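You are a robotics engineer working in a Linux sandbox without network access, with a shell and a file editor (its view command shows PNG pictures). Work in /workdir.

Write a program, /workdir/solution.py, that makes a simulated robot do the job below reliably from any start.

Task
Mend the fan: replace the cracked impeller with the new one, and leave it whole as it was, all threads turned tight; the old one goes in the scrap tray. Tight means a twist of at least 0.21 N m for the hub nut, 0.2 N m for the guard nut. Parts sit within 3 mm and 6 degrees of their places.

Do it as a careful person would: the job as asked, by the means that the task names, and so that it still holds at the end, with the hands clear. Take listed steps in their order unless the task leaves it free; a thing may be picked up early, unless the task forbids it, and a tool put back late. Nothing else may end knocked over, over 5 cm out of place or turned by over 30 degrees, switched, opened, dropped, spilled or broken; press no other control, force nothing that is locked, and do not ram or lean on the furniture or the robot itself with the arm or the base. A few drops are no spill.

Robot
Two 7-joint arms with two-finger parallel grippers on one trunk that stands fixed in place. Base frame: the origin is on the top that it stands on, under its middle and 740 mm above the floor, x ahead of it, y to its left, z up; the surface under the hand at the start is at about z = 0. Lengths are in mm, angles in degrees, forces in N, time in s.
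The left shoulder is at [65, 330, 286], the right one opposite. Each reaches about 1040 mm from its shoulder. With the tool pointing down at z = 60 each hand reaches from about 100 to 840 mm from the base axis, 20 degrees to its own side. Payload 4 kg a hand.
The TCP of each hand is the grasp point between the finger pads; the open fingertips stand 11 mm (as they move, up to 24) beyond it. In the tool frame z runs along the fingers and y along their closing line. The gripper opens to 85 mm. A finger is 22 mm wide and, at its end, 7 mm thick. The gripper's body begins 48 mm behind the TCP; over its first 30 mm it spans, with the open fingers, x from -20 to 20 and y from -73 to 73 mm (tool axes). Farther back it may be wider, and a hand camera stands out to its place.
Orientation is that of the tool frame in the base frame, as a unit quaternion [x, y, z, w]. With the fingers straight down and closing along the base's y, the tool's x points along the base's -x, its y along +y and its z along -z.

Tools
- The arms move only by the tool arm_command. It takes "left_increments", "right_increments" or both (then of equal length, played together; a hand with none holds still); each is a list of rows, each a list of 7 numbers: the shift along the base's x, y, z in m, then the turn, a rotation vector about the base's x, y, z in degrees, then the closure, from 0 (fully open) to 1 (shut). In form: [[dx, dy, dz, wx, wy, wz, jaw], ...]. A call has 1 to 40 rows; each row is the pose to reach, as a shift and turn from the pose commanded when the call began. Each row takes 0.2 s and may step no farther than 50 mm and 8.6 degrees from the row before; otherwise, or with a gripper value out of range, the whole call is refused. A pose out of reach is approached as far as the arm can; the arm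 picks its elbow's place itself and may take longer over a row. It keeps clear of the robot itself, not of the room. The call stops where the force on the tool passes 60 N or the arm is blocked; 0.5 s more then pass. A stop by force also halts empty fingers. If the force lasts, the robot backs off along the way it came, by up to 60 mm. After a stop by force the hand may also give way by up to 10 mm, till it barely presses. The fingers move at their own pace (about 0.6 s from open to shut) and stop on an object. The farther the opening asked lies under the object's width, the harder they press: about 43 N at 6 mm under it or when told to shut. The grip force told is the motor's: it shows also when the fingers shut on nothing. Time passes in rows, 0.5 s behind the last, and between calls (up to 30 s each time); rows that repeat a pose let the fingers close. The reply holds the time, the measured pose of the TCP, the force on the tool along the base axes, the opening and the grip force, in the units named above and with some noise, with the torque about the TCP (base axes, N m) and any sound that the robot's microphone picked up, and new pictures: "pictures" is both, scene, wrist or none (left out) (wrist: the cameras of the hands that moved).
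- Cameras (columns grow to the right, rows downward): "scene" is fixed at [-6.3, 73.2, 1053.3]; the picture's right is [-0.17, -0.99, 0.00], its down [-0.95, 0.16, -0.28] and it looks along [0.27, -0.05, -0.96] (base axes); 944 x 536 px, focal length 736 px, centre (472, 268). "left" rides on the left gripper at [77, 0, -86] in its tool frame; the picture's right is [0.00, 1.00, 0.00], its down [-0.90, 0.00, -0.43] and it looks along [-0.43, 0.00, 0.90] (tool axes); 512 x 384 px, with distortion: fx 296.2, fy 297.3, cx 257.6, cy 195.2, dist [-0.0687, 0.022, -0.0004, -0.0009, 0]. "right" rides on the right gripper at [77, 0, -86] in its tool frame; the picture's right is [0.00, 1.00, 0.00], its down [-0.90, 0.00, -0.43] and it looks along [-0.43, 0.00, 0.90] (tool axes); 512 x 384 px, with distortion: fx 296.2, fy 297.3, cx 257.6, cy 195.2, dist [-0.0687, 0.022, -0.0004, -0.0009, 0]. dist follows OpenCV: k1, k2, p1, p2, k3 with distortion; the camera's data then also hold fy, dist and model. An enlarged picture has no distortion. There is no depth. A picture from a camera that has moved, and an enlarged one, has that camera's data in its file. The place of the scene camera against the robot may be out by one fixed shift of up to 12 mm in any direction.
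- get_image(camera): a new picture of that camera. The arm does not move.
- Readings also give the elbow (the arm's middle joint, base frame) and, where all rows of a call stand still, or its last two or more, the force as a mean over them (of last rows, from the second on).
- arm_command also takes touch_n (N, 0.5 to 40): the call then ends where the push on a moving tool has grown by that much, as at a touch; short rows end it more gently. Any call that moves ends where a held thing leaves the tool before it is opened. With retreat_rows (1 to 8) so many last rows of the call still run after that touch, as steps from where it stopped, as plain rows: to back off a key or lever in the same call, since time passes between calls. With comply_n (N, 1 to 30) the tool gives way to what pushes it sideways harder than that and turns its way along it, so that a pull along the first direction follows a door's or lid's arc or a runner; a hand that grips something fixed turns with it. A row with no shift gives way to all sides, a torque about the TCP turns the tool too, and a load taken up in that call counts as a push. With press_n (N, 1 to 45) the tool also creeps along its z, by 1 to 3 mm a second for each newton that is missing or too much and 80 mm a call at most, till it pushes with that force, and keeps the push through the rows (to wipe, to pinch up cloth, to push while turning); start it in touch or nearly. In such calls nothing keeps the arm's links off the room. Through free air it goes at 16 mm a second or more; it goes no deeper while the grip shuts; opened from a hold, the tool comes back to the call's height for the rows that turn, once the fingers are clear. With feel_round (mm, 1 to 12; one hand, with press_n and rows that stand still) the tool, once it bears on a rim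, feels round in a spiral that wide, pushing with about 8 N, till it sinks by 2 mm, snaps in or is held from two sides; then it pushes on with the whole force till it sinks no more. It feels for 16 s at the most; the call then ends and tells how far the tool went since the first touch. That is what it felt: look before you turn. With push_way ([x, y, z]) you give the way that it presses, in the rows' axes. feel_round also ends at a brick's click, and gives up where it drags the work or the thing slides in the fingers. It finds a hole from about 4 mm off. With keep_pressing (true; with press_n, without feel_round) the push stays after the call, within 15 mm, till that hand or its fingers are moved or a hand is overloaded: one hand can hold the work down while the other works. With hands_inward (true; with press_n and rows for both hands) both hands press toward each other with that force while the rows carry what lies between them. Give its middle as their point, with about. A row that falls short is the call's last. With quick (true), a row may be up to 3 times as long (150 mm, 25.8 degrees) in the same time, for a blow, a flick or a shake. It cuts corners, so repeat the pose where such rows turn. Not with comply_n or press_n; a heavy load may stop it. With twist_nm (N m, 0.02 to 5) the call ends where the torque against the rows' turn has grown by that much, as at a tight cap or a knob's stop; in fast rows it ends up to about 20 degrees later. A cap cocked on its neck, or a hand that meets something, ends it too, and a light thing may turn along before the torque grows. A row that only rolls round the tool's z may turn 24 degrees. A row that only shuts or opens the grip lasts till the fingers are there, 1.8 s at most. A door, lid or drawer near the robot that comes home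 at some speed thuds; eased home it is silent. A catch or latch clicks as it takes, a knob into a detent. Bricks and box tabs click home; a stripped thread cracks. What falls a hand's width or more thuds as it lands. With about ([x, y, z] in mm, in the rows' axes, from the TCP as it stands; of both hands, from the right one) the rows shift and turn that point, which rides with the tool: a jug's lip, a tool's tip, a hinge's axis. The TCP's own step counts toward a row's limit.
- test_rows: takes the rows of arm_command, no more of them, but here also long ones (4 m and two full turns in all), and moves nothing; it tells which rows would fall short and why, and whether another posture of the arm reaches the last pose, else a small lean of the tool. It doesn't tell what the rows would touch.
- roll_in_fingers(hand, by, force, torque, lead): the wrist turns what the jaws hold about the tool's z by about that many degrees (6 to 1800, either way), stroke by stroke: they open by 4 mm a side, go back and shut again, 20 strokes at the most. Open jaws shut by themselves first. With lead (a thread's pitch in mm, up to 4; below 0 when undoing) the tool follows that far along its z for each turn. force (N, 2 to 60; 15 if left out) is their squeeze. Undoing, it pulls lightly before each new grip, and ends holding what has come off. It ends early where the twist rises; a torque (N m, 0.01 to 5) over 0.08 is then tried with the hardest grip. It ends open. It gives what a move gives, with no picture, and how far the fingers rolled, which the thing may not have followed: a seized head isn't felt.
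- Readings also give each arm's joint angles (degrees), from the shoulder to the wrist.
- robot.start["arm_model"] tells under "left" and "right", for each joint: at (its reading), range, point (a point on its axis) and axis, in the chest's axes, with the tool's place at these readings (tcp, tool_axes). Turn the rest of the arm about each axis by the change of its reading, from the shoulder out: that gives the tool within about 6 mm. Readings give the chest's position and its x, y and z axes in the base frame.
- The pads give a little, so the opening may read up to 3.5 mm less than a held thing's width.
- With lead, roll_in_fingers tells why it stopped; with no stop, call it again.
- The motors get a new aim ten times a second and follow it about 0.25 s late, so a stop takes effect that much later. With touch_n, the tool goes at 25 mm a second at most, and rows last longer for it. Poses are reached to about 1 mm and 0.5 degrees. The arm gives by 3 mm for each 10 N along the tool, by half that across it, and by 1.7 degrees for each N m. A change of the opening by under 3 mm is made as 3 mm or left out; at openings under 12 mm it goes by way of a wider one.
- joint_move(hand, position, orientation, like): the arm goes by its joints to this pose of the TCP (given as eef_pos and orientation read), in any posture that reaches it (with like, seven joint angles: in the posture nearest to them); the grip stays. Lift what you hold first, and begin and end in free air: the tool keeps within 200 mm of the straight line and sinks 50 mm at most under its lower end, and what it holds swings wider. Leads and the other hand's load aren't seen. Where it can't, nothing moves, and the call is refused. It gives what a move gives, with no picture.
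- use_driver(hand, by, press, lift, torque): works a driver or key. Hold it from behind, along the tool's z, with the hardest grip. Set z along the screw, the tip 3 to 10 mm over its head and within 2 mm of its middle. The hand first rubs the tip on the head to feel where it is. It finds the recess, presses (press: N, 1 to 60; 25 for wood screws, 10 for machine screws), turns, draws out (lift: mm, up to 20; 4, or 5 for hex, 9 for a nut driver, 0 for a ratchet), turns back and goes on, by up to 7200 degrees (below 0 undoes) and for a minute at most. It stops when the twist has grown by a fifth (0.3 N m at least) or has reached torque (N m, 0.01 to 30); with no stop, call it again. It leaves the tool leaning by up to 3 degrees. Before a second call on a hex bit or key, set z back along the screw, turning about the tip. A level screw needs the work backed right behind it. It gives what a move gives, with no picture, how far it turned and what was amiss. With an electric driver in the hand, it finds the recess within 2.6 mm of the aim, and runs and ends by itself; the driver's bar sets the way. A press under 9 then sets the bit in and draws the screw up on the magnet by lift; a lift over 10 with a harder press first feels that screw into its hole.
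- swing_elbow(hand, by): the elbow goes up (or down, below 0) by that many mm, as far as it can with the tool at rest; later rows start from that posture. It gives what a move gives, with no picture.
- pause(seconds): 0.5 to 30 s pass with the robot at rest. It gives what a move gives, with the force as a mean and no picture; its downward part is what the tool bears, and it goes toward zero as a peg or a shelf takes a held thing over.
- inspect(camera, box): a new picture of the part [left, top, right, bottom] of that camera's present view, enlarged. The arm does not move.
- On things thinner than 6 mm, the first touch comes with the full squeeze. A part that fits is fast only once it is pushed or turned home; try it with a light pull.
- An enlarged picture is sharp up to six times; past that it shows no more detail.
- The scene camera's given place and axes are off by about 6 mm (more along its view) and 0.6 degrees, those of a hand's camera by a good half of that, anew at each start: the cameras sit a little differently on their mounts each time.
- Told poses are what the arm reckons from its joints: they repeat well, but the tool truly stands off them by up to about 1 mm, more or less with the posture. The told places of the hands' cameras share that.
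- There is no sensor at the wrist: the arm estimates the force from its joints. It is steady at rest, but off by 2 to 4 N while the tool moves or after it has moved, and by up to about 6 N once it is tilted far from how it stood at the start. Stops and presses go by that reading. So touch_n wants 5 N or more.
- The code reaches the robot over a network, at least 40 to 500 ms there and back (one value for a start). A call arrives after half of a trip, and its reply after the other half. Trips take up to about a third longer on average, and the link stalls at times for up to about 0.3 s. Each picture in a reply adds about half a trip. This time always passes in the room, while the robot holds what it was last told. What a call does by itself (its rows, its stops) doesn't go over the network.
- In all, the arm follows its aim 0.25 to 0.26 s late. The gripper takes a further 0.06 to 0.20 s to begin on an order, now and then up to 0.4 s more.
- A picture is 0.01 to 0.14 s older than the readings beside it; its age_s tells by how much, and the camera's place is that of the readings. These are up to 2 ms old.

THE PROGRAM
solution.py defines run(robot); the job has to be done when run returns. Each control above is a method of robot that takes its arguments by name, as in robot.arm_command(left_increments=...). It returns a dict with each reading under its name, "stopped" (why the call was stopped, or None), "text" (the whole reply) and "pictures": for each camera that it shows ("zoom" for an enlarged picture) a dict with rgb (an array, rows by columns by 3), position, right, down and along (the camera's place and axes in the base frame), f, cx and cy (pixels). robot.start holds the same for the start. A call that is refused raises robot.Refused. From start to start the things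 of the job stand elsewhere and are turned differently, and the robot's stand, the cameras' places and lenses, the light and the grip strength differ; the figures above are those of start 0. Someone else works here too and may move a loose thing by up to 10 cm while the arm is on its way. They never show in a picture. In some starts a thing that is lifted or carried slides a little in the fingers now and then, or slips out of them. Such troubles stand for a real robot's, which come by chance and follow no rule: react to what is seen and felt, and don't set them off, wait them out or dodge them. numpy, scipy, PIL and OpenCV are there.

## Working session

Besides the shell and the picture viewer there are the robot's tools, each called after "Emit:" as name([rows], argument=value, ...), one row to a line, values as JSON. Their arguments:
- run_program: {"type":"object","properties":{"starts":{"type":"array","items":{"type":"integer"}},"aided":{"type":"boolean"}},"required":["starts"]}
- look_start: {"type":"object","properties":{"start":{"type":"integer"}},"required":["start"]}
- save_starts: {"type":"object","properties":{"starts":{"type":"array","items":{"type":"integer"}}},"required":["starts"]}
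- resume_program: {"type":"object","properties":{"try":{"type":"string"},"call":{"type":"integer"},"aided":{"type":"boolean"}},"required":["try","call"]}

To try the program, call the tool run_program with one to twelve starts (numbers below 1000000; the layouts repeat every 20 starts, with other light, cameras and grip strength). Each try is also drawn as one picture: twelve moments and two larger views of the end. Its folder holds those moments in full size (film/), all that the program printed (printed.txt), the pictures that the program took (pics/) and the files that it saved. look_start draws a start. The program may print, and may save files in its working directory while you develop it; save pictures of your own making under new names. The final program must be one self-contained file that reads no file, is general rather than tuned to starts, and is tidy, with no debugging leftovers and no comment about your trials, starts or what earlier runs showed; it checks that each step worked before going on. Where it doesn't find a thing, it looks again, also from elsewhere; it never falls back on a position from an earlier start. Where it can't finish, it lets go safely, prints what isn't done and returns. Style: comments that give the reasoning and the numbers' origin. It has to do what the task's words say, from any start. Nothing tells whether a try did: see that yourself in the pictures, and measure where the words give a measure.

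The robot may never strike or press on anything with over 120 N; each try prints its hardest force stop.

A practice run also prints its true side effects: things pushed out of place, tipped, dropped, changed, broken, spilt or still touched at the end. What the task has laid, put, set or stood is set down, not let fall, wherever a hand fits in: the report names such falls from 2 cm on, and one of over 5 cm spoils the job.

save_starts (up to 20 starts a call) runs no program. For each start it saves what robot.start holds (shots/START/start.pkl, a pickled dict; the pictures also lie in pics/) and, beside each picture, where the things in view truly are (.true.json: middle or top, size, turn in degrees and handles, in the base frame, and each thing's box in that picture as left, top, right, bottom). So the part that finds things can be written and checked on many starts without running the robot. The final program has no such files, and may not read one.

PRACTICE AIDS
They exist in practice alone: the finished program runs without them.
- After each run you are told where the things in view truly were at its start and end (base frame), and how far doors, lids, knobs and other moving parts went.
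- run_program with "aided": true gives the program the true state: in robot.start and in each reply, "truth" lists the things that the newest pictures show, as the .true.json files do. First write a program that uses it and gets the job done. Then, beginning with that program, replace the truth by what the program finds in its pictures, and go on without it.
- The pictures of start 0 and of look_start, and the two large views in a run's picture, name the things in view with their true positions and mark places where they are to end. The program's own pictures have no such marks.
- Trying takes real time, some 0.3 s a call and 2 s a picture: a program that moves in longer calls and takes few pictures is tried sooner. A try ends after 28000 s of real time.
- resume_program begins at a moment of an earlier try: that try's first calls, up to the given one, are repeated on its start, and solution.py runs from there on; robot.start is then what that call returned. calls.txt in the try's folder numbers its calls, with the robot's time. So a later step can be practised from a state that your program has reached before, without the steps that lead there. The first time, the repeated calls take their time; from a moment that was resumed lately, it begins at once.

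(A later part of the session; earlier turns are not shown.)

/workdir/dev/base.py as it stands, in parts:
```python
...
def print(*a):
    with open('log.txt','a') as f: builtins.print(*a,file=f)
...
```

```bash
cd /workdir; sed -n 1300,1710p solution.py
```

```text
        best = (0, None, None)
        for near, toward in looks:
            top, places = self.likely_places(part, near, toward)
            for place in places:
                best = max(best, self.locate(part, top, place, toward), key=lambda fit: fit[0])
                if best[0] > kind.match + 0.1:      # as a part in full view does
                    break
            if best[0] > kind.match + 0.05:
                break
        score, foot, axis = best
        if score < kind.match:
            part.state = State.BURIED if covered else State.ASTRAY
            if covered:
                return
            raise Stuck(f"the {part.name} isn't to be found")
        middle = foot + kind.height / 2 * axis
        # Which end is the top shows only from close by; till then, take it to be much as it was.
        axis = -axis if axis @ (part.axis + UP / 2) < 0 else axis
        # A small part's outline hardly changes with the first 14 degrees of lean.
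        part.axis = np.sign(axis[2]) * UP if abs(axis[2]) > np.cos(np.radians(14 if kind.small else 5)) else axis
        part.foot, part.state = middle - kind.height / 2 * part.axis, State.FOUND
        if part.upright and part.foot[2] < 7 and bench.gap(part.foot, part) > kind.span + 3:
            part.foot[2], part.state = 0, State.LAID
        elif covered and apart(middle, bench.fan) < SHROUD_RADII[0] and middle[2] < IMPELLER_Z + 8:
            part.state = State.BURIED

    def find_tray(self):
        bench = self.bench
        for shift in ((0, 0), (-120, 0), (0, 150), (120, 0)):
            score, middle, turn = spot_tray(self.look_down(at(bench.tray[:2] + shift, 0)), bench.tray, 200)
            if score > 0.5:
                bench.tray, bench.tray_turn = middle, turn
                return
        raise Stuck("the scrap tray isn't to be found")

    # ---- moving about

    def travel(self, place, yaw, tilt):
        """Up, across and down to a pose, 20 mm over all that is known and round all that isn't.
        On the way across, the tool is as upright as the reach allows, so that the wrist doesn't sweep wide."""
        hand, bench, hold = self.hand, self.bench, self.hold
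        start, end, twist = hand.off_walls(hand.aim), hand.off_walls(place), hand.twist_for(place, yaw)
        leaving, arriving = hand.least_tilt(start, hand.twist, hand.tilt), hand.least_tilt(end, twist, tilt)
        part, span, hang = None, 0, tip_reach(0) + 4
        if hold:
            part, span = hold.part, hold.part.kind.span
            lean = min(np.abs(np.array([hand.tilt, leaving, arriving]) - hold.grip.end_tilt).max(), 90)
            hang = max(hang, np.linalg.norm(hold.foot) + span * np.sin(np.radians(lean)))
        elif hand.aim[2] > HIGH - 10:
            # Up there the upper arm stands nearly upright, and rows would leave the elbow behind.
            if hand.posture(at(end, HIGH), twist, arriving).length < WRIST_RANGE[1]:
                hand.swing(at(end, HIGH), twist, arriving)
            start, leaving = hand.aim, hand.tilt
        radius = max(span + 10, HAND_RADIUS)
        way = bench.route(start, end, radius + 10 + 1.5 * max(abs(leaving), abs(arriving)))
        level = max(max(bench.highest_along(way, radius, part), TRAY_RIM) + 20 + hang, place[2])
        nearest = apart(way, hand.shoulder).min()
        if nearest < WRIST_RANGE[0]:        # close to its base the arm has room to fold only higher up
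            level = max(level, hand.shoulder[2] - HAND_LENGTH + np.sqrt(WRIST_RANGE[0] ** 2 - nearest ** 2))

        hand.lift(level)
        hand.lean(leaving)
        over = at(end, level)
        hand.glide([at(way[len(way) // 2], (hand.aim[2] + level) / 2), over], twist, arriving)
        # Rows let the elbow drift sideways, and may run the wrist into the end of a joint.
        drifted = abs(hand.read("joint angles")[2]) > 20 + abs(twist) / 4
        if not hand.is_at(over, twist, arriving) or (drifted and not hold) or abs(tilt) > 10:
            over = over + 30 * UP
            hand.move(hand.aim + 30 * UP)
            hand.swing(over, twist, arriving)
        hand.lean(tilt)
        if apart(over, place) > 1:
            over = at(place, over[2])
            hand.glide([over], twist, tilt, touch_n=15)
        if not hand.is_at(over, twist, tilt) or (over[2] > place[2] and not hand.move(place)):
            raise Mishap("the hand doesn't get there")

    # ---- gripping and setting down

    def grip(self, part, goal=None):
        """Look, go down round the part, shut the fingers, and undo it if it is on its thread.
        Returns whether it is held; if not, its state tells what was found instead."""
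        hand, kind, fallen = self.hand, part.kind, part.state is State.FOUND
        if len(part.missed) >= 8:
            raise Stuck(f"the {part.name} can't be gripped")
        grip, expected = choose_grip(part, hand, self.bench, goal), part.foot
        part.missed.append(grip.yaw)
        # A fallen part may lie in a tight place, so feel the way from higher up.
        self.travel(grip.place + (120 if fallen else HOVER) * UP, grip.yaw, grip.tilt)
        hand.set_opening(grip.width + PLAY)
        if fallen:
            hand.lower(grip.place[2] + HOVER)

        view = self.close_view(part, 15)
        if (kind.small or part is self.new) and part.state is not State.FITTED and shows_underside(view, part):
            part.foot, part.axis, part.state = part.face, -part.axis, State.FOUND
            part.missed.pop()
            return False
        seen = part.upright and self.sight(part, 15, view)
        if not seen and part.state is State.LAID and len(part.missed) < 3:
            part.state = State.ASTRAY
            return False
        if seen and part in (self.old, self.new):
            part.turn = blade_turn(hand.look(), part.foot)

        place = grip.place + part.foot - expected
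        hand.settle(at(place, hand.aim[2] if fallen else place[2] + 25))
        if not self.close_round(part, place, grip.width, rough=fallen and not seen):
            if part.state is not State.FITTED:
                part.state = State.ASTRAY
            return False
        self.hold, part.missed = Hold(part, hand, grip), []
        if kind.tight and part.on_pin:
            self.unscrew()
        return True

    def close_round(self, part, place, width, rough):
        """Go down to a grip's place and shut the fingers. Returns whether they hold the part. A `rough`
        height, seen only from afar, may be 10 mm out, so then the fingertips go on till they touch."""
        hand = self.hand
        early = hand.lower(place[2] - 10 * rough) - place[2]
        if early > 6.5:             # on top of the collar, the lowest part, they would be 8 mm early
            return False
        if rough or early > 1.5:    # they reach 2 mm farther as they shut
            hand.move(hand.aim + 2 * UP)
            part.foot = part.foot + min(early + 2, 0) * UP
        elif part.on_pin:
            hand.settle(place)
        if hand.shut_on(width):
            return True
        hand.set_opening(width + PLAY)
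        return False

    def check_hold(self):
        """A part may slide in the fingers, so see how it sits now. Returns whether it shows, upright."""
        self.hold.carry()
        seen = self.hold.part.upright and self.sight(self.hold.part, 10)
        if seen:
            self.hold.note()
        return seen

    def let_go(self, state, spot=None):
        """Open the fingers from a part that rests on a spot, and rise."""
        hand, hold, part = self.hand, self.hold, self.hold.part
        hold.carry()
        if state is not State.ASTRAY:
            part.foot, part.axis = at(part.foot, spot[2]), UP
        part.state, self.hold = state, None
        hand.set_opening(hold.grip.width + PLAY)
        hand.move(hand.aim + HOVER * UP)

    def let_be(self):
        """After a mishap: lower what is still held till it bears, and leave it to be looked for."""
        if self.hold:
            with suppress(Mishap):
                if self.hand.held_width:
                    self.hand.lower(0)
            with suppress(Mishap):
                self.let_go(State.ASTRAY)

    def bring_down(self, spot, yaw):
        """Lower the held part onto a spot till it bears. Returns how far over the spot that is."""
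        place, _ = self.hold.hand_pose(spot, yaw)
        self.travel(place + (TRAY_RIM + 12) * UP, yaw, self.hold.grip.end_tilt)
        return self.hand.lower(place[2] - 10) - place[2]

    def lay_aside(self):
        bench, hold, part = self.bench, self.hold, self.hold.part
        # No loose thing is under 10 mm high. A fallen part is held less exactly, and tilted fingertips may touch first.
        slack = 15 if part.state is State.FOUND else 7
        for _ in range(4):
            options = ((spot, hold.best_yaw(bench, spot)) for spot in bench.free_spots(part, hold.carry()))
            spot, yaw = next((option for option in options if option[1] is not None), (None, None))
            if spot is None:
                break
            try:
                early = self.bring_down(spot, yaw)
                if early < slack:
                    return self.let_go(State.LAID if hold.hand_pose(spot, yaw)[1][2] > 0.5 else State.ASTRAY, spot)
                # Something lies there, or the part has slid in the fingers: then it bears as early elsewhere.
                slack = early + 3
            except Mishap:
                if not self.hand.held_width:
                    raise
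            bench.taken.append(spot)
        raise Stuck(f"there is no room on the bench for the {part.name}")

    def slip_on(self, yaw):
        """Slide the held part down its pin, or pins, till it bears. Returns whether it went on."""
        hand, hold, part = self.hand, self.hold, self.hold.part
        over, turn = at(part.seat, part.tip + 4), yaw + hold.turn
        self.travel(hold.hand_pose(over + 10 * UP, yaw)[0], yaw, hold.grip.end_tilt)
        # The countersink takes up an error of about 1 mm. Beyond that, try places round about.
        for radius, angle in [(0, 0), *product((1.3, 2.6), range(0, 360, 60))]:
            if angle == 0:
                if not self.check_hold() and radius == 0:
                    break
                hand.roll(wrap(turn - hold.turn - hand.yaw))
            above = hold.hand_pose(over + radius * direction(angle), hand.yaw)[0]
            hand.settle(above)
            hand.lower(hold.hand_pose(part.seat, hand.yaw)[0][2] - 6)
            if hold.carry()[2] < part.tip - 3:
                return True
            hand.move(above)
        return False

    # ---- threads

    def stroke(self, way, pull):
        """Turn the held nut to the end of the wrist's stroke, undoing for `way` 1, with the aim rising
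        `pull` mm more than the thread. Returns how much of that the hand followed: under 0.6 mm while
        the nut runs on its thread, and over 1.5 mm if it is off or the pads slide on it."""
        hand, nut = self.hand, self.hold.part
        angle = way * STROKE - hand.twist
        lead, start = PITCH * angle / 360, hand.position[2]
        hand.roll(angle, lead + pull, self.hold.foot)
        nut.foot[2] = max(nut.foot[2] + lead, nut.seat[2])
        return hand.position[2] - start - lead

    def regrip(self, twist):
        hand, nut = self.hand, self.hold.part
        place, _ = grip_place(nut, attitude(0, 0))
        if hand.held_width:
            hand.set_opening(nut.kind.width + 10)
        hand.roll(twist - hand.twist, place[2] - hand.aim[2])
        hand.settle(place)
        self.hold.note()
        if not hand.shut_on(nut.kind.width):
            raise Mishap("the nut has fallen off")

    def comes_off(self):
        """A light pull: 2.5 mm of aim make 8 N."""
        start = self.hand.position[2]
        self.hand.move(at(self.hand.aim, max(start, self.hand.aim[2]) + 2.5))
        return self.hand.position[2] - start > 1.1

    def unscrew(self):
        for _ in range(14):     # the threads are 8 strokes long
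            if self.stroke(1, 2.5) > 1.2 and self.comes_off():
                return
            self.regrip(-STROKE)
        raise Stuck(f"the {self.hold.part.name} doesn't come off")

    def is_tight(self):
        """Turn the nut on in short strokes that end where the twist passes the task's. The reading
        scatters by 0.1 N m, so that is added, and it has to happen three times. Each stroke meets the
        knurls at another angle, as they add to the twist or take from it."""
        hand, stops = self.hand, 0
        for twist in range(0, 40, 5):
            self.regrip(twist)
            stops += not hand.roll(-40, twist_nm=self.hold.part.kind.tight + 0.1)
            if stops == 3:
                return True
        return False

    def screw_on(self):
        """Start the held nut on its thread and run it down till the pads slide on it, which at the full
        grip takes about twice the twist that the task asks. Returns whether it took the thread."""
        hand, nut = self.hand, self.hold.part
        for _ in range(4):
            self.stroke(-1, -1.5)
            nut.foot, start = at(nut.seat, self.hold.carry()[2]), hand.position[2]
            if not self.comes_off():
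                break
            hand.roll(STROKE - hand.twist, about=self.hold.foot)
            hand.lower(start - 3)
        else:
            return False
        slid = 0
        for _ in range(16):
            self.regrip(STROKE)
            down = nut.foot[2] <= nut.seat[2]
            slid += self.stroke(-1, 2.5) > 1.0 or down
            # The sliding pads still take it on by a few degrees a stroke.
            if slid >= 3 and self.is_tight():
                return True
        print(f"The {nut.name} isn't tight: its twist stays under {nut.kind.tight} N m.")
        return True

    # ---- the steps

    def take_off(self, part):
        if not self.grip(part):
            return
        # What has fallen to the shroud's floor may reach under its wall, and has to be drawn out first.
        inward = self.bench.fan - at(part.middle, 0)
        under = np.linalg.norm(inward) + part.kind.span + 2 - SHROUD_RADII[0]
        if part.kind.small and part.middle[2] < PLATE_Z and 0 < under < part.kind.span:
            self.hand.move(self.hand.aim + under * unit(inward), step=2, touch_n=10)
        self.lay_aside()

    def scrap(self):
        bench, old = self.bench, self.old
        self.find_tray()
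        fitted = old.state is State.FITTED
        if not self.grip(old, bench.tray + 45 * UP):
            return
        if fitted:
            self.blades = old.turn
        yaw = self.hold.best_yaw(bench, bench.tray)
        # If the tray was moved meanwhile, the blades come down on its rim.
        if yaw is None or self.bring_down(bench.tray, yaw) > 10:
            return self.lay_aside()
        self.let_go(State.SCRAPPED, bench.tray)
        seen = self.sight(old, 15)
        self.find_tray()
        # The tray is 20 mm wider than the blades to each side, and its place is known to 8 mm.
        if not seen or outside_box(old.foot, bench.tray, bench.tray_turn, 28, 28) > 0:
            old.state = State.ASTRAY

    def put_on(self, part):
        if not self.grip(part):
            return
        hold, kind, yaws = self.hold, part.kind, None
        if kind is GUARD:
            yaws = self.bench.fan_turn - hold.turn + np.array([0, 180])
        elif part is self.new:      # the blades stand as the old ones did
            yaws = self.blades - hold.turn + np.arange(0, 360, BLADE_PITCH)
        yaw = None if kind.tight and hold.grip.end_tilt else hold.best_yaw(self.bench, part.seat, yaws)
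        # A part that could only be taken awkwardly is taken again from a better place.
        if yaw is None or not self.slip_on(yaw) or (kind.tight and not self.screw_on()):
            return self.lay_aside()
        self.let_go(State.FITTED, part.seat)
        part.foot = part.seat.copy()
        if not self.sight(part, 8) or np.linalg.norm(part.foot - part.seat) > 3:
            part.state = State.ASTRAY
        elif part is self.new:      # it turns freely, and may have done so as the fingers left it
            error = wrap(self.blades - blade_turn(self.hand.look(), part.foot), BLADE_PITCH)
            if abs(error) > 2.5 and self.grip(part):
                self.hand.roll(error, about=self.hold.foot)
                self.let_go(State.FITTED, part.seat)

    def pick_up(self, part):
        """Take a fallen part to open bench. If a small one was missed, what hems it in goes first."""
        close = [other for other in self.parts if other.state is State.LAID
                 and apart(other.foot, part.middle) < other.kind.span + part.kind.span + 8]
        self.take_off(close[0] if close and part.missed and part.kind.small else part)

    def step(self):
        """Do what is due next. Returns whether anything was."""
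        astray, found, buried, fitted, laid = ([part for part in self.parts if part.state is state] for state in (
            State.ASTRAY, State.FOUND, State.BURIED, State.FITTED, State.LAID))
        # The stack comes down to get at the old impeller, or at what has fallen under the new one.
        in_the_way = [part for part in fitted if part is not self.old] if buried or self.old in fitted else []
        if astray:
            self.search(astray[0])
        elif found and found[0] is not self.old:
            self.pick_up(found[0])
        elif in_the_way:
            self.take_off(in_the_way[0])
        elif self.old.state is not State.SCRAPPED:
            self.scrap()
        elif buried:
            self.search(buried[0])
        elif laid:
            self.put_on(laid[-1])
        else:
            return False
        return True

    def review(self):
        """With the hand clear, see that what closes the fan still sits in its place."""
        unseen = [part for part in self.parts if part.kind in (GUARD_NUT, GUARD)]
        for toward in (None, -90, 90):
            self.look_down(self.bench.fan, toward, picture=False)
            unseen = [part for part in unseen if not self.sight(part, 8)]
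            if not unseen:
                return
        raise Stuck(f"the {unseen[0].name} doesn't show in its place")

    def mend(self):
        self.survey()
        mishaps = 0
        for _ in range(STEP_LIMIT):
            try:
                if not self.step():
                    return self.review()
                mishaps = 0
            except Mishap:
                mishaps += 1
                if mishaps == 3:    # three in a row are no longer chance
                    raise
                if self.hand.held_width:
                    with suppress(Mishap):
                        self.lay_aside()
                self.let_be()
        raise Stuck("too much went wrong")

    def stand_clear(self):
        if self.hand:
            with suppress(Mishap, self.robot.Refused):
                self.let_be()
                self.hand.move(at(self.hand.aim, max(self.hand.aim[2], 300)))


def run(robot):
    job = Job(robot)
    try:
        job.mend()
    except (Stuck, robot.Refused) as reason:
        print(f"The fan isn't mended: {reason}.")
        for part in job.parts:
            print(f"The {part.name} is {part.state.value}.")
    finally:
        job.stand_clear()
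```

Emit:
run_program(starts=[112,113,114,115,116,117,118,119,120,121,122,123])

```text
start 112: the program ran to its end; ended at 1316 s after 662 calls; force stops 0; side effects: none; picture: runs/024_start112/film.png
truly, at the start (base frame, mm): new impeller middle [282.0, -397.0, 14.0], turned -65.0 degrees; clamp collar middle [325.0, -120.0, 67.0], turned -90.0 degrees; fan guard middle [325.0, -120.0, 111.0], turned -90.0 degrees; hub nut middle [325.0, -120.0, 79.0], turned -90.0 degrees; guard nut middle [325.0, -20.0, 113.0], turned -90.0 degrees; guard nut middle [325.0, -220.0, 113.0], turned -90.0 degrees; cracked impeller middle [325.0, -122.0, 48.0], turned -90.0 degrees; fan scrap top [213.0, 131.0, 4.0], turned -72.0 degrees; freezer fan leaflet middle [608.0, -169.0, 133.0], turned -95.0 degrees
truly, at the end (base frame, mm): new impeller middle [327.0, -120.0, 48.0], turned -19.0 degrees; clamp collar middle [325.0, -120.0, 67.0], turned -93.0 degrees; fan guard middle [325.0, -121.0, 111.0], turned -90.0 degrees; hub nut middle [325.0, -120.0, 80.0], turned -156.0 degrees; guard nut middle [325.0, -20.0, 113.0], turned -172.0 degrees; guard nut middle [325.0, -220.0, 113.0], turned -147.0 degrees; cracked impeller middle [212.0, 130.0, 18.0], turned -56.0 degrees; fan scrap top [213.0, 131.0, 4.0], turned -72.0 degrees; freezer fan leaflet middle [608.0, -169.0, 133.0], turned -95.0 degrees

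start 113: the program ran to its end; ended at 1376 s after 691 calls; force stops 0; side effects: none; picture: runs/024_start113/film.png
truly, at the start (base frame, mm): new impeller middle [67.0, -749.0, 14.0], turned 30.0 degrees; fan guard middle [275.0, -570.0, 111.0], turned -90.0 degrees; hub nut middle [275.0, -570.0, 79.0], turned -90.0 degrees; guard nut middle [275.0, -470.0, 113.0], turned -90.0 degrees; guard nut middle [275.0, -670.0, 113.0], turned -90.0 degrees; cracked impeller middle [275.0, -572.0, 48.0], turned -90.0 degrees; fan scrap top [294.0, -315.0, 4.0], turned -83.0 degrees; round punch middle [426.0, -55.0, 21.0], turned -90.0 degrees; square punch middle [426.0, 7.0, 21.0], turned -90.0 degrees; square punch middle [426.0, -117.0, 21.0], turned -90.0 degrees; round punch middle [364.0, -117.0, 21.0], turned -90.0 degrees; freezer fan leaflet middle [542.0, -664.0, 133.0], turned -99.0 degrees; ravioli press leaflet middle [579.0, 250.0, 133.0], turned -90.0 degrees; scrap tray middle [294.0, -315.0, 14.0], turned -83.0 degrees; round mould middle [280.0, -132.0, 10.0], turned -78.0 degrees
truly, at the end (base frame, mm): new impeller middle [276.0, -569.0, 48.0], turned 53.0 degrees; fan guard middle [276.0, -571.0, 111.0], turned -90.0 degrees; hub nut middle [275.0, -570.0, 79.0], turned -171.0 degrees; guard nut middle [275.0, -470.0, 113.0], turned -179.0 degrees; guard nut middle [275.0, -670.0, 113.0], turned -160.0 degrees; cracked impeller middle [301.0, -316.0, 18.0], turned -38.0 degrees; fan scrap top [294.0, -315.0, 4.0], turned -83.0 degrees; freezer fan leaflet middle [542.0, -664.0, 133.0], turned -99.0 degrees

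start 114: the program ran to its end; ended at 1439 s after 742 calls; force stops 0; side effects: none; picture: runs/024_start114/film.png
truly, at the start (base frame, mm): new impeller middle [363.0, -375.0, 14.0], turned 22.0 degrees; clamp collar middle [325.0, -120.0, 67.0], turned -90.0 degrees; fan guard middle [325.0, -120.0, 111.0], turned -90.0 degrees; hub nut middle [325.0, -120.0, 79.0], turned -90.0 degrees; guard nut middle [325.0, -20.0, 113.0], turned -90.0 degrees; guard nut middle [325.0, -220.0, 113.0], turned -90.0 degrees; cracked impeller middle [325.0, -122.0, 48.0], turned -90.0 degrees; fan scrap top [188.0, 146.0, 4.0], turned -67.0 degrees; freezer fan leaflet middle [570.0, -40.0, 133.0], turned -92.0 degrees
truly, at the end (base frame, mm): new impeller middle [327.0, -118.0, 48.0], turned 54.0 degrees; clamp collar middle [325.0, -119.0, 67.0], turned -95.0 degrees; fan guard middle [325.0, -121.0, 111.0], turned -90.0 degrees; hub nut middle [325.0, -120.0, 80.0], turned -146.0 degrees; guard nut middle [325.0, -20.0, 113.0], turned -179.0 degrees; guard nut middle [325.0, -220.0, 113.0], turned -151.0 degrees; cracked impeller middle [189.0, 146.0, 18.0], turned -53.0 degrees; fan scrap top [188.0, 146.0, 4.0], turned -67.0 degrees; freezer fan leaflet middle [570.0, -40.0, 133.0], turned -92.0 degrees; thumb nut middle [245.0, 568.0, 8.0], turned -90.0 degrees

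start 115: the program ran to its end; ended at 1353 s after 702 calls; force stops 0; side effects: none; picture: runs/024_start115/film.png
truly, at the start (base frame, mm): new impeller middle [302.0, -253.0, 14.0], turned 86.0 degrees; clamp collar middle [325.0, -20.0, 67.0], turned -90.0 degrees; fan guard middle [325.0, -20.0, 111.0], turned -90.0 degrees; hub nut middle [325.0, -20.0, 79.0], turned -90.0 degrees; guard nut middle [325.0, 80.0, 113.0], turned -90.0 degrees; guard nut middle [325.0, -120.0, 113.0], turned -90.0 degrees; cracked impeller middle [325.0, -22.0, 48.0], turned -90.0 degrees; fan scrap top [367.0, 221.0, 4.0], turned -94.0 degrees; freezer fan leaflet middle [613.0, -53.0, 133.0], turned -93.0 degrees; scrap tray middle [367.0, 221.0, 14.0], turned -94.0 degrees; round punch middle [414.0, 433.0, 21.0], turned -90.0 degrees; square punch middle [476.0, 433.0, 21.0], turned -90.0 degrees; round mould middle [330.0, 418.0, 10.0], turned -78.0 degrees
truly, at the end (base frame, mm): new impeller middle [324.0, -17.0, 48.0], turned 120.0 degrees; clamp collar middle [325.0, -21.0, 67.0], turned -87.0 degrees; fan guard middle [325.0, -20.0, 111.0], turned -90.0 degrees; hub nut middle [325.0, -20.0, 80.0], turned -103.0 degrees; guard nut middle [325.0, 80.0, 113.0], turned -173.0 degrees; guard nut middle [325.0, -120.0, 113.0], turned -175.0 degrees; cracked impeller middle [367.0, 217.0, 18.0], turned -77.0 degrees; fan scrap top [367.0, 221.0, 4.0], turned -94.0 degrees; freezer fan leaflet middle [613.0, -53.0, 133.0], turned -93.0 degrees; square mould middle [250.0, 573.0, 10.0], turned -84.0 degrees

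start 116: the program ran to its end; ended at 1195 s after 682 calls; force stops 0; side effects: none; picture: runs/024_start116/film.png
truly, at the start (base frame, mm): new impeller middle [292.0, -424.0, 14.0], turned -52.0 degrees; clamp collar middle [325.0, -120.0, 67.0], turned -90.0 degrees; fan guard middle [325.0, -120.0, 111.0], turned -90.0 degrees; hub nut middle [325.0, -120.0, 79.0], turned -90.0 degrees; guard nut middle [325.0, -20.0, 113.0], turned -90.0 degrees; guard nut middle [325.0, -220.0, 113.0], turned -90.0 degrees; cracked impeller middle [325.0, -122.0, 48.0], turned -90.0 degrees; fan scrap top [220.0, 151.0, 4.0], turned -108.0 degrees; freezer fan leaflet middle [599.0, -14.0, 133.0], turned -91.0 degrees; square punch middle [476.0, 333.0, 21.0], turned -90.0 degrees; round punch middle [414.0, 333.0, 21.0], turned -90.0 degrees; scrap tray middle [220.0, 151.0, 14.0], turned -108.0 degrees
truly, at the end (base frame, mm): new impeller middle [327.0, -121.0, 48.0], turned -19.0 degrees; clamp collar middle [325.0, -120.0, 67.0], turned -91.0 degrees; fan guard middle [325.0, -121.0, 111.0], turned -90.0 degrees; hub nut middle [325.0, -120.0, 80.0], turned -155.0 degrees; guard nut middle [325.0, -20.0, 113.0], turned -173.0 degrees; guard nut middle [325.0, -220.0, 113.0], turned -156.0 degrees; cracked impeller middle [221.0, 152.0, 18.0], turned -57.0 degrees; fan scrap top [220.0, 151.0, 4.0], turned -108.0 degrees; freezer fan leaflet middle [599.0, -14.0, 133.0], turned -91.0 degrees; thumb nut middle [245.0, 568.0, 8.0], turned -90.0 degrees

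start 117: the program ran to its end; ended at 1274 s after 693 calls; force stops 0; side effects: none; picture: runs/024_start117/film.png
truly, at the start (base frame, mm): new impeller middle [249.0, -334.0, 14.0], turned 119.0 degrees; clamp collar middle [325.0, -70.0, 67.0], turned -90.0 degrees; fan guard middle [325.0, -70.0, 111.0], turned -90.0 degrees; hub nut middle [325.0, -70.0, 79.0], turned -90.0 degrees; guard nut middle [325.0, 30.0, 113.0], turned -90.0 degrees; guard nut middle [325.0, -170.0, 113.0], turned -90.0 degrees; cracked impeller middle [325.0, -72.0, 48.0], turned -90.0 degrees; fan scrap top [347.0, 180.0, 4.0], turned -99.0 degrees; freezer fan leaflet middle [595.0, -45.0, 133.0], turned -88.0 degrees; scrap tray middle [347.0, 180.0, 14.0], turned -99.0 degrees; round punch middle [414.0, 383.0, 21.0], turned -90.0 degrees; square punch middle [476.0, 383.0, 21.0], turned -90.0 degrees; round mould middle [330.0, 368.0, 10.0], turned -78.0 degrees
truly, at the end (base frame, mm): new impeller middle [324.0, -68.0, 48.0], turned 126.0 degrees; clamp collar middle [325.0, -70.0, 67.0], turned -99.0 degrees; fan guard middle [324.0, -70.0, 111.0], turned -90.0 degrees; hub nut middle [325.0, -70.0, 79.0], turned -171.0 degrees; guard nut middle [325.0, 30.0, 113.0], turned -175.0 degrees; guard nut middle [325.0, -170.0, 113.0], turned -160.0 degrees; cracked impeller middle [347.0, 177.0, 18.0], turned -74.0 degrees; fan scrap top [347.0, 180.0, 4.0], turned -99.0 degrees; freezer fan leaflet middle [595.0, -45.0, 133.0], turned -88.0 degrees

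start 118: the program ran to its end; ended at 1291 s after 667 calls; force stops 0; side effects: none; picture: runs/024_start118/film.png
truly, at the start (base frame, mm): new impeller middle [327.0, -230.0, 14.0], turned 126.0 degrees; clamp collar middle [325.0, 30.0, 67.0], turned -90.0 degrees; fan guard middle [325.0, 30.0, 111.0], turned -90.0 degrees; hub nut middle [325.0, 30.0, 79.0], turned -90.0 degrees; guard nut middle [325.0, 130.0, 113.0], turned -90.0 degrees; guard nut middle [325.0, -70.0, 113.0], turned -90.0 degrees; cracked impeller middle [325.0, 28.0, 48.0], turned -90.0 degrees; fan scrap top [243.0, 319.0, 4.0], turned -94.0 degrees; round punch middle [414.0, 483.0, 21.0], turned -90.0 degrees; square punch middle [476.0, 483.0, 21.0], turned -90.0 degrees; freezer fan leaflet middle [591.0, -37.0, 133.0], turned -80.0 degrees; round mould middle [330.0, 468.0, 10.0], turned -78.0 degrees; scrap tray middle [243.0, 319.0, 14.0], turned -94.0 degrees; square punch middle [414.0, 545.0, 21.0], turned -90.0 degrees; round punch middle [476.0, 545.0, 21.0], turned -90.0 degrees; square mould middle [250.0, 467.0, 10.0], turned -78.0 degrees
truly, at the end (base frame, mm): new impeller middle [324.0, 32.0, 48.0], turned 125.0 degrees; fan guard middle [325.0, 29.0, 111.0], turned -90.0 degrees; guard nut middle [325.0, 130.0, 113.0], turned 180.0 degrees; guard nut middle [325.0, -70.0, 113.0], turned -161.0 degrees; cracked impeller middle [241.0, 319.0, 18.0], turned -90.0 degrees; fan scrap top [243.0, 319.0, 4.0], turned -94.0 degrees; freezer fan leaflet middle [591.0, -37.0, 133.0], turned -80.0 degrees; square mould middle [250.0, 623.0, 10.0], turned -84.0 degrees; round mould middle [250.0, 545.0, 10.0], turned -99.0 degrees

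start 119: the program ran to its end; ended at 1371 s after 676 calls; force stops 0; side effects: none; picture: runs/024_start119/film.png
truly, at the start (base frame, mm): new impeller middle [369.0, -282.0, 14.0], turned 170.0 degrees; clamp collar middle [325.0, -20.0, 67.0], turned -90.0 degrees; fan guard middle [325.0, -20.0, 111.0], turned -90.0 degrees; guard nut middle [325.0, 80.0, 113.0], turned -90.0 degrees; guard nut middle [325.0, -120.0, 113.0], turned -90.0 degrees; cracked impeller middle [325.0, -22.0, 48.0], turned -90.0 degrees; fan scrap top [243.0, 247.0, 4.0], turned -93.0 degrees; scrap tray middle [243.0, 247.0, 14.0], turned -93.0 degrees; freezer fan leaflet middle [622.0, -57.0, 133.0], turned -89.0 degrees
truly, at the end (base frame, mm): new impeller middle [323.0, -20.0, 48.0], turned -163.0 degrees; clamp collar middle [326.0, -20.0, 67.0], turned -88.0 degrees; fan guard middle [325.0, -21.0, 111.0], turned -90.0 degrees; guard nut middle [325.0, 80.0, 113.0], turned -174.0 degrees; guard nut middle [325.0, -120.0, 113.0], turned -167.0 degrees; cracked impeller middle [241.0, 247.0, 18.0], turned -67.0 degrees; fan scrap top [243.0, 247.0, 4.0], turned -93.0 degrees; thumb nut middle [245.0, 668.0, 8.0], turned -90.0 degrees

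start 120: the program ran to its end; ended at 1326 s after 694 calls; force stops 0; side effects: none; picture: runs/024_start120/film.png
truly, at the start (base frame, mm): new impeller middle [210.0, -241.0, 14.0], turned 176.0 degrees; clamp collar middle [325.0, 80.0, 67.0], turned -90.0 degrees; fan guard middle [325.0, 80.0, 111.0], turned -90.0 degrees; hub nut middle [325.0, 80.0, 79.0], turned -90.0 degrees; guard nut middle [325.0, 180.0, 113.0], turned -90.0 degrees; guard nut middle [325.0, -20.0, 113.0], turned -90.0 degrees; cracked impeller middle [325.0, 78.0, 48.0], turned -90.0 degrees; fan scrap top [275.0, 341.0, 4.0], turned -101.0 degrees; square punch middle [476.0, 533.0, 21.0], turned -90.0 degrees; round punch middle [414.0, 533.0, 21.0], turned -90.0 degrees; round punch middle [476.0, 595.0, 21.0], turned -90.0 degrees; square punch middle [414.0, 595.0, 21.0], turned -90.0 degrees; round mould middle [330.0, 518.0, 10.0], turned -78.0 degrees; freezer fan leaflet middle [583.0, 30.0, 133.0], turned -90.0 degrees; scrap tray middle [275.0, 341.0, 14.0], turned -101.0 degrees; square punch middle [476.0, 657.0, 21.0], turned -90.0 degrees
truly, at the end (base frame, mm): new impeller middle [324.0, 82.0, 48.0], turned 127.0 degrees; fan guard middle [325.0, 80.0, 111.0], turned -90.0 degrees; hub nut middle [325.0, 80.0, 80.0], turned -143.0 degrees; guard nut middle [325.0, 180.0, 113.0], turned 177.0 degrees; guard nut middle [325.0, -20.0, 113.0], turned -162.0 degrees; cracked impeller middle [274.0, 342.0, 18.0], turned -74.0 degrees; fan scrap top [275.0, 341.0, 4.0], turned -101.0 degrees; freezer fan leaflet middle [583.0, 30.0, 133.0], turned -90.0 degrees; round mould middle [250.0, 595.0, 10.0], turned -99.0 degrees; square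 mould middle [250.0, 673.0, 10.0], turned -84.0 degrees

start 121: the program ran to its end; ended at 1207 s after 687 calls; force stops 0; side effects: none; picture: runs/024_start121/film.png
truly, at the start (base frame, mm): new impeller middle [261.0, -351.0, 14.0], turned -45.0 degrees; clamp collar middle [325.0, -20.0, 67.0], turned -90.0 degrees; fan guard middle [325.0, -20.0, 111.0], turned -90.0 degrees; hub nut middle [325.0, -20.0, 79.0], turned -90.0 degrees; guard nut middle [325.0, 80.0, 113.0], turned -90.0 degrees; guard nut middle [325.0, -120.0, 113.0], turned -90.0 degrees; cracked impeller middle [325.0, -22.0, 48.0], turned -90.0 degrees; fan scrap top [260.0, 261.0, 4.0], turned -96.0 degrees; freezer fan leaflet middle [573.0, 2.0, 133.0], turned -85.0 degrees; scrap tray middle [260.0, 261.0, 14.0], turned -96.0 degrees; round mould middle [330.0, 418.0, 10.0], turned -78.0 degrees
truly, at the end (base frame, mm): new impeller middle [325.0, -22.0, 48.0], turned -92.0 degrees; clamp collar middle [325.0, -20.0, 67.0], turned -89.0 degrees; fan guard middle [324.0, -20.0, 111.0], turned -90.0 degrees; hub nut middle [325.0, -20.0, 80.0], turned -141.0 degrees; guard nut middle [325.0, 80.0, 113.0], turned 166.0 degrees; guard nut middle [325.0, -120.0, 113.0], turned -173.0 degrees; cracked impeller middle [260.0, 260.0, 18.0], turned -88.0 degrees; fan scrap top [260.0, 261.0, 4.0], turned -96.0 degrees; freezer fan leaflet middle [573.0, 2.0, 133.0], turned -85.0 degrees; thumb nut middle [245.0, 668.0, 8.0], turned -90.0 degrees; square mould middle [250.0, 573.0, 10.0], turned -84.0 degrees

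start 122: the program ran to its end; ended at 1294 s after 700 calls; force stops 0; side effects: none; picture: runs/024_start122/film.png
truly, at the start (base frame, mm): new impeller middle [301.0, -285.0, 14.0], turned -35.0 degrees; clamp collar middle [325.0, -20.0, 67.0], turned -90.0 degrees; fan guard middle [325.0, -20.0, 111.0], turned -90.0 degrees; hub nut middle [325.0, -20.0, 79.0], turned -90.0 degrees; guard nut middle [325.0, 80.0, 113.0], turned -90.0 degrees; guard nut middle [325.0, -120.0, 113.0], turned -90.0 degrees; cracked impeller middle [325.0, -22.0, 48.0], turned -90.0 degrees; fan scrap top [272.0, 234.0, 4.0], turned -65.0 degrees; scrap tray middle [272.0, 234.0, 14.0], turned -65.0 degrees; round punch middle [414.0, 433.0, 21.0], turned -90.0 degrees; square punch middle [476.0, 433.0, 21.0], turned -90.0 degrees; freezer fan leaflet middle [614.0, -32.0, 133.0], turned -86.0 degrees; round mould middle [330.0, 418.0, 10.0], turned -78.0 degrees; square mould middle [250.0, 417.0, 10.0], turned -78.0 degrees; square punch middle [414.0, 495.0, 21.0], turned -90.0 degrees; round punch middle [476.0, 495.0, 21.0], turned -90.0 degrees
truly, at the end (base frame, mm): new impeller middle [327.0, -20.0, 48.0], turned -18.0 degrees; clamp collar middle [326.0, -20.0, 67.0], turned -88.0 degrees; fan guard middle [325.0, -20.0, 111.0], turned -90.0 degrees; hub nut middle [325.0, -20.0, 80.0], turned -146.0 degrees; guard nut middle [325.0, 80.0, 113.0], turned 168.0 degrees; guard nut middle [325.0, -120.0, 113.0], turned -174.0 degrees; cracked impeller middle [272.0, 233.0, 18.0], turned -69.0 degrees; fan scrap top [272.0, 234.0, 4.0], turned -65.0 degrees; freezer fan leaflet middle [614.0, -32.0, 133.0], turned -86.0 degrees

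start 123: the program ran to its end; ended at 1216 s after 674 calls; force stops 0; side effects: none; picture: runs/024_start123/film.png
truly, at the start (base frame, mm): new impeller middle [315.0, -259.0, 14.0], turned 149.0 degrees; clamp collar middle [325.0, -20.0, 67.0], turned -90.0 degrees; fan guard middle [325.0, -20.0, 111.0], turned -90.0 degrees; hub nut middle [325.0, -20.0, 79.0], turned -90.0 degrees; guard nut middle [325.0, 80.0, 113.0], turned -90.0 degrees; guard nut middle [325.0, -120.0, 113.0], turned -90.0 degrees; cracked impeller middle [325.0, -22.0, 48.0], turned -90.0 degrees; freezer fan leaflet middle [567.0, -103.0, 133.0], turned -89.0 degrees; scrap tray middle [228.0, 241.0, 14.0], turned -97.0 degrees; round punch middle [414.0, 433.0, 21.0], turned -90.0 degrees; square punch middle [476.0, 433.0, 21.0], turned -90.0 degrees; round mould middle [330.0, 418.0, 10.0], turned -78.0 degrees; square punch middle [414.0, 495.0, 21.0], turned -90.0 degrees; round punch middle [476.0, 495.0, 21.0], turned -90.0 degrees; square mould middle [330.0, 495.0, 10.0], turned -99.0 degrees
truly, at the end (base frame, mm): new impeller middle [323.0, -20.0, 48.0], turned -163.0 degrees; clamp collar middle [325.0, -19.0, 67.0], turned -87.0 degrees; fan guard middle [325.0, -20.0, 111.0], turned -90.0 degrees; hub nut middle [325.0, -20.0, 80.0], turned -145.0 degrees; guard nut middle [325.0, 80.0, 113.0], turned -173.0 degrees; guard nut middle [325.0, -120.0, 113.0], turned -171.0 degrees; cracked impeller middle [228.0, 239.0, 18.0], turned -65.0 degrees; fan scrap top [228.0, 241.0, 4.0], turned -97.0 degrees; freezer fan leaflet middle [567.0, -103.0, 133.0], turned -89.0 degrees
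```

```bash
cd /workdir; for d in runs/024_*; do echo "$d printed: [$(cat $d/printed.txt)] calls $(wc -l < $d/calls.txt)"; done; ls runs/024_start118 runs/024_start118/film; ls runs/024_start118/pics | tail -20; sed -n 395,440p runs/024_start118/calls.txt | cut -c1-260
```

```text
runs/024_start112 printed: [] calls 662
runs/024_start113 printed: [] calls 691
runs/024_start114 printed: [] calls 742
runs/024_start115 printed: [] calls 702
runs/024_start116 printed: [] calls 682
runs/024_start117 printed: [] calls 693
runs/024_start118 printed: [] calls 667
runs/024_start119 printed: [] calls 676
runs/024_start120 printed: [] calls 694
runs/024_start121 printed: [] calls 687
runs/024_start122 printed: [] calls 700
runs/024_start123 printed: [] calls 674
runs/024_start118:
calls.txt
film
film.png
pics
printed.txt
solution.py

runs/024_start118/film:
00_0s.png
01_39s.png
02_94s.png
03_141s.png
04_201s.png
05_320s.png
06_444s.png
07_680s.png
08_798s.png
09_940s.png
10_1157s.png
11_1291s.png
519_right.json
519_right.png
523_zoom.json
523_zoom.png
532_zoom.json
532_zoom.png
615_zoom.json
615_zoom.png
619_zoom.json
619_zoom.png
628_zoom.json
628_zoom.png
718_zoom.json
718_zoom.png
723_zoom.json
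723_zoom.png
724_zoom.json
724_zoom.png
725_right.json
725_right.png
395 774.1 s arm_command
396 775.1 s arm_command
397 776.0 s arm_command
398 777.3 s arm_command
399 782.6 s arm_command
400 784.1 s arm_command
401 789.2 s arm_command
402 790.1 s arm_command
403 791.1 s arm_command
404 792.0 s arm_command
405 793.3 s arm_command
406 798.4 s arm_command
407 800.2 s arm_command
408 805.3 s arm_command
409 806.2 s arm_command
410 807.5 s arm_command
411 812.7 s arm_command
412 813.8 s arm_command
413 818.9 s arm_command
414 819.8 s arm_command
415 820.7 s arm_command
416 821.6 s arm_command
417 822.8 s arm_command
418 828.0 s arm_command
419 829.4 s arm_command
420 834.5 s arm_command
421 835.5 s arm_command
422 836.4 s arm_command
423 837.3 s arm_command
424 838.4 s arm_command
425 843.5 s arm_command
426 844.6 s arm_command
427 847.7 s arm_command
428 848.6 s arm_command
429 849.9 s arm_command
430 850.9 s arm_command
431 852.0 s arm_command
432 853.0 s arm_command
433 853.9 s arm_command
434 855.0 s arm_command
435 856.1 s arm_command
436 857.2 s arm_command
437 858.3 s arm_command
438 859.4 s arm_command
439 860.9 s arm_command
440 862.0 s arm_command
```

View /workdir/runs/024_start118/film.png

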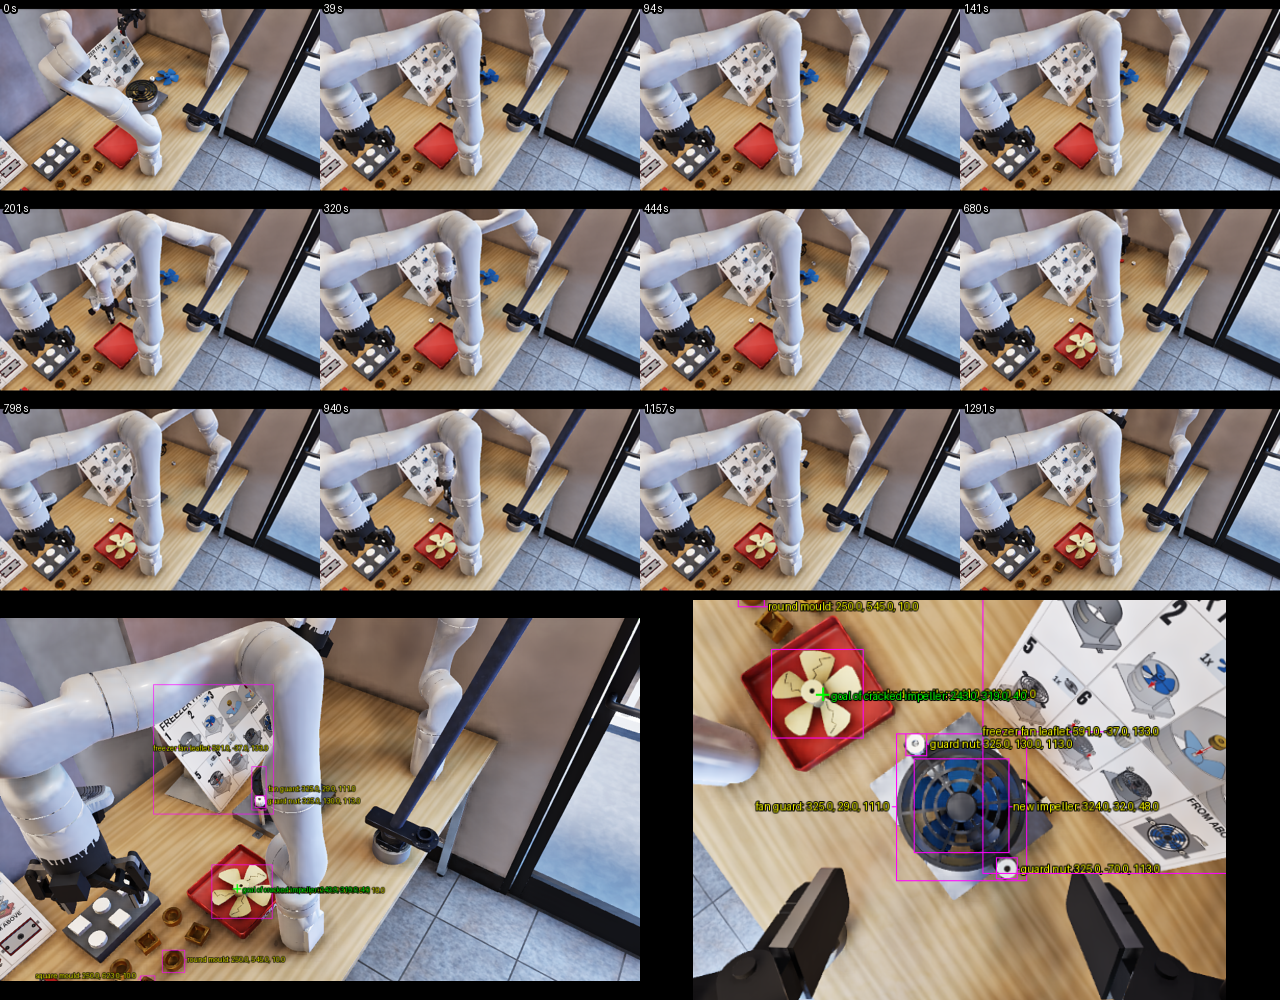

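```bash
cd /workdir; cat > dev/seq.py <<'EOF'
import sys,glob,itertools
for d in sorted(glob.glob(f'/workdir/runs/{sys.argv[1]}*')):
    L=[l.split() for l in open(d+'/calls.txt')]
    ab={'arm_command':'a','get_image':'G','inspect':'I','joint_move':'J'}
    s=''
    for k,g in itertools.groupby(L,key=lambda l:l[3]):
        n=len(list(g)); c=ab.get(k,k)
        s+= (f' {n} ' if c=='a' else c*n)
    print(d[-3:],s)
    extra=[l for l in L if len(l)>4]
    if extra: print('   extra',extra[:5])
EOF
python3 dev/seq.py 024; ls runs/024_start118/pics | grep png | tr '\n' ' '
```

```text
112  1 J 1 JG 2 II 2 I 1 I 1 I 2 I 1 I 1 I 1 JGJGJGGJ 2 I 60 J 2 I 67 G 18 I 62 I 19 JGJ 3 IG 16 I 3 JGJ 3 IG 6 I 7 IG 4 I 8 I 7 I 3 J 2 I 8 I 85 I 3 J 2 G 6 G 7 G 2 J 2 I 7 I 83 I 3 I 8 I 77 I 2 JIIG 1 
113  1 J 1 JG 2 II 2 I 1 I 1 I 2 I 1 I 1 I 1 JGJGJGGJ 2 I 64 I 59 J 2 G 20 I 63 I 19 JGJ 3 IG 16 I 3 JGJ 2 IG 8 I 9 IG 4 I 8 I 7 I 4 I 8 I 88 I 4 G 3 JGJIJIJIJIJI 2 G 8 G 7 G 2 J 2 I 8 I 78 I 2 J 2 I 6 I 89 I 2 JIIG 1 
114  1 J 1 JG 2 II 2 I 1 I 1 I 2 I 1 I 1 I 1 JGJGJGGJ 2 I 65 J 2 I 63 G 18 I 63 I 16 JGJ 3 IG 12 I 3 JGJ 2 IG 7 I 9 I 3 JGIIIIIIIIIJIJIJIJIJIJ 3 IG 15 IG 6 I 9 IG 3 J 2 I 7 I 9 I 3 J 2 I 8 I 82 I 3 J 2 G 8 G 8 G 2 J 2 I 8 I 85 I 2 J 2 I 6 I 90 I 2 JIIG 1 
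115  1 J 1 JG 2 II 2 I 1 I 1 I 2 I 1 I 1 I 1 JGJGJGGJ 2 I 63 I 59 G 17 I 67 I 16 JGJ 3 IG 14 I 3 JGJ 2 IG 8 I 8 IG 4 I 8 I 9 I 4 I 7 JGIIIIIIIIIJIJIJIJIJIJ 2 I 6 I 86 I 4 G 8 G 9 G 2 J 2 I 8 I 83 I 3 I 8 I 90 I 2 JIIG 1 
116  1 J 1 JG 2 II 2 I 1 I 1 I 2 I 1 I 1 I 1 JGJGJGGJ 2 I 64 J 2 I 62 G 18 I 68 I 17 JGJ 3 IG 14 I 3 JGJ 2 IG 8 I 7 IG 4 I 7 I 9 I 4 I 7 I 94 I 4 G 8 G 9 G 2 J 2 I 6 I 86 I 3 I 7 I 85 I 2 JIIG 1 
117  1 J 1 JG 2 II 2 I 1 I 1 I 2 I 1 I 1 I 1 JGJGJGGJ 2 I 66 J 2 I 62 G 20 I 59 I 15 JGJ 3 IG 16 I 3 JGJ 2 J 2 IG 8 JJ 1 I 11 IG 1 J 3 I 8 I 11 I 4 I 8 I 88 I 3 J 2 G 8 G 7 G 2 J 2 I 8 I 89 I 3 I 6 I 88 I 2 JIIG 1 
118  1 J 1 JG 2 II 2 I 1 I 1 I 2 I 1 I 1 I 1 JGJGJGGJ 2 I 67 I 61 G 17 J 2 I 67 I 19 JGJ 3 IG 12 I 3 JGJ 2 IG 6 I 8 IG 4 I 8 I 9 I 4 I 8 I 83 I 4 G 8 G 9 G 3 I 8 I 79 I 3 I 7 I 87 I 2 JIIG 1 
119  1 JJG 2 II 2 I 1 I 1 I 2 I 1 I 1 I 1 JGJGJGGJ 2 I 60 I 61 G 16 J 2 I 64 J 2 I 17 JGJ 3 IG 14 I 3 JGJ 2 IG 6 I 9 IG 3 J 2 I 8 I 9 I 4 I 8 I 88 I 4 G 8 G 9 G 3 I 8 I 84 I 3 I 6 I 93 I 2 JIIG 1 
120  1 J 1 JG 2 II 2 I 1 I 1 I 2 I 1 I 1 I 1 JGJGJGGJ 2 I 64 I 71 G 20 I 63 I 17 JGJ 3 IG 16 I 3 JGJ 2 J 2 IG 8 JJJ 1 I 9 IG 1 JJ 3 I 8 I 9 I 4 I 8 I 91 I 3 J 2 G 6 G 9 G 3 I 6 I 85 I 3 I 6 I 86 I 2 JIIG 1 
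121  1 J 1 JG 2 II 2 I 1 I 1 I 2 I 1 I 1 I 1 JGJGJGGJ 2 I 66 J 2 I 64 G 20 I 65 J 2 I 18 JGJ 3 IG 13 I 3 JGJ 2 J 2 IG 8 JJ 1 I 9 IG 1 J 3 I 8 I 9 I 4 I 6 I 85 I 4 G 8 G 7 G 3 I 8 I 87 I 3 I 8 I 84 I 2 JIIG 1 
122  1 J 1 JG 2 II 2 I 1 I 1 I 2 I 1 I 1 I 1 JGJGJGGJ 2 I 67 J 2 I 67 G 18 I 61 I 17 JGJ 3 IG 12 I 3 JGJ 2 IG 8 I 9 IG 4 I 8 I 10 I 4 I 8 I 7 I 97 I 4 G 6 G 8 G 3 I 8 I 89 I 3 I 6 I 89 I 2 JIIG 1 
123  1 J 1 JG 2 II 2 I 1 I 1 I 2 I 1 I 1 I 1 JGJGJGGJ 2 I 65 I 60 G 19 J 2 I 62 J 2 I 19 JGJ 3 IG 15 I 3 JGJ 2 IG 6 I 7 IG 4 I 8 I 9 I 4 I 7 I 83 I 4 G 8 G 9 G 3 I 8 I 88 I 3 I 6 I 88 I 2 JIIG 1 
000_left.png 000_right.png 000_scene.png 007_right.png 011_zoom.png 012_zoom.png 015_zoom.png 018_zoom.png 020_zoom.png 024_zoom.png 026_zoom.png 029_zoom.png 033_right.png 035_right.png 038_right.png 039_scene.png 044_zoom.png 128_zoom.png 199_right.png 222_zoom.png 296_zoom.png 318_right.png 323_zoom.png 324_right.png 338_zoom.png 343_right.png 348_zoom.png 349_right.png 356_zoom.png 365_zoom.png 366_right.png 372_zoom.png 381_zoom.png 391_zoom.png 397_zoom.png 406_zoom.png 494_zoom.png 499_right.png 508_right.png 519_right.png 523_zoom.png 532_zoom.png 615_zoom.png 619_zoom.png 628_zoom.png 718_zoom.png 723_zoom.png 724_zoom.png 725_right.png 
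```

```bash
cd /workdir; cat > dev/mont.py <<'EOF'
import sys,glob,os
from PIL import Image, ImageDraw
# usage: mont.py out run:idx,idx,... (idx into sorted list of pngs, negative allowed)
items=[]
for a in sys.argv[2:]:
    r,ix=a.split(':')
    d=glob.glob(f'/workdir/runs/{r}')[0]
    ps=sorted(glob.glob(d+'/pics/*.png'),key=lambda p:int(os.path.basename(p).split('_')[0]))
    for i in ix.split(','):
        items.append((r[-3:]+' '+os.path.basename(ps[int(i)]),ps[int(i)]))
W,H=320,240;C=min(len(items),5)
im=Image.new('RGB',(W*C,H*((len(items)+C-1)//C)))
for k,(t,p) in enumerate(items):
    x=Image.open(p).convert('RGB').resize((W,H));ImageDraw.Draw(x).text((4,4),t,fill=(255,0,255))
    im.paste(x,(W*(k%C),H*(k//C)))
im.save(sys.argv[1])
EOF
python3 dev/mont.py tmp/m1.png 024_start118:-17,-14 024_start119:-17,-14 024_start120:-17,-14 024_start113:-24,-21,-20,-19 024_start114:27,28,29,30,31,40,45,46,47,49,50 024_start115:34,35,36,51; ls runs/024_start115/pics | grep png | tr '\n' ' '
```

```text
000_left.png 000_right.png 000_scene.png 007_right.png 011_zoom.png 012_zoom.png 015_zoom.png 018_zoom.png 020_zoom.png 024_zoom.png 026_zoom.png 029_zoom.png 033_right.png 035_right.png 038_right.png 039_scene.png 044_zoom.png 124_zoom.png 193_right.png 213_zoom.png 287_zoom.png 306_right.png 311_zoom.png 312_right.png 328_zoom.png 333_right.png 337_zoom.png 338_right.png 348_zoom.png 357_zoom.png 358_right.png 363_zoom.png 373_zoom.png 383_zoom.png 388_zoom.png 398_right.png 399_zoom.png 400_zoom.png 401_zoom.png 402_zoom.png 403_zoom.png 404_zoom.png 405_zoom.png 406_zoom.png 407_zoom.png 409_zoom.png 412_zoom.png 414_zoom.png 416_zoom.png 418_zoom.png 422_zoom.png 429_zoom.png 520_zoom.png 525_right.png 535_right.png 545_right.png 551_zoom.png 560_zoom.png 647_zoom.png 652_zoom.png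 661_zoom.png 754_zoom.png 759_zoom.png 760_zoom.png 761_right.png 
```

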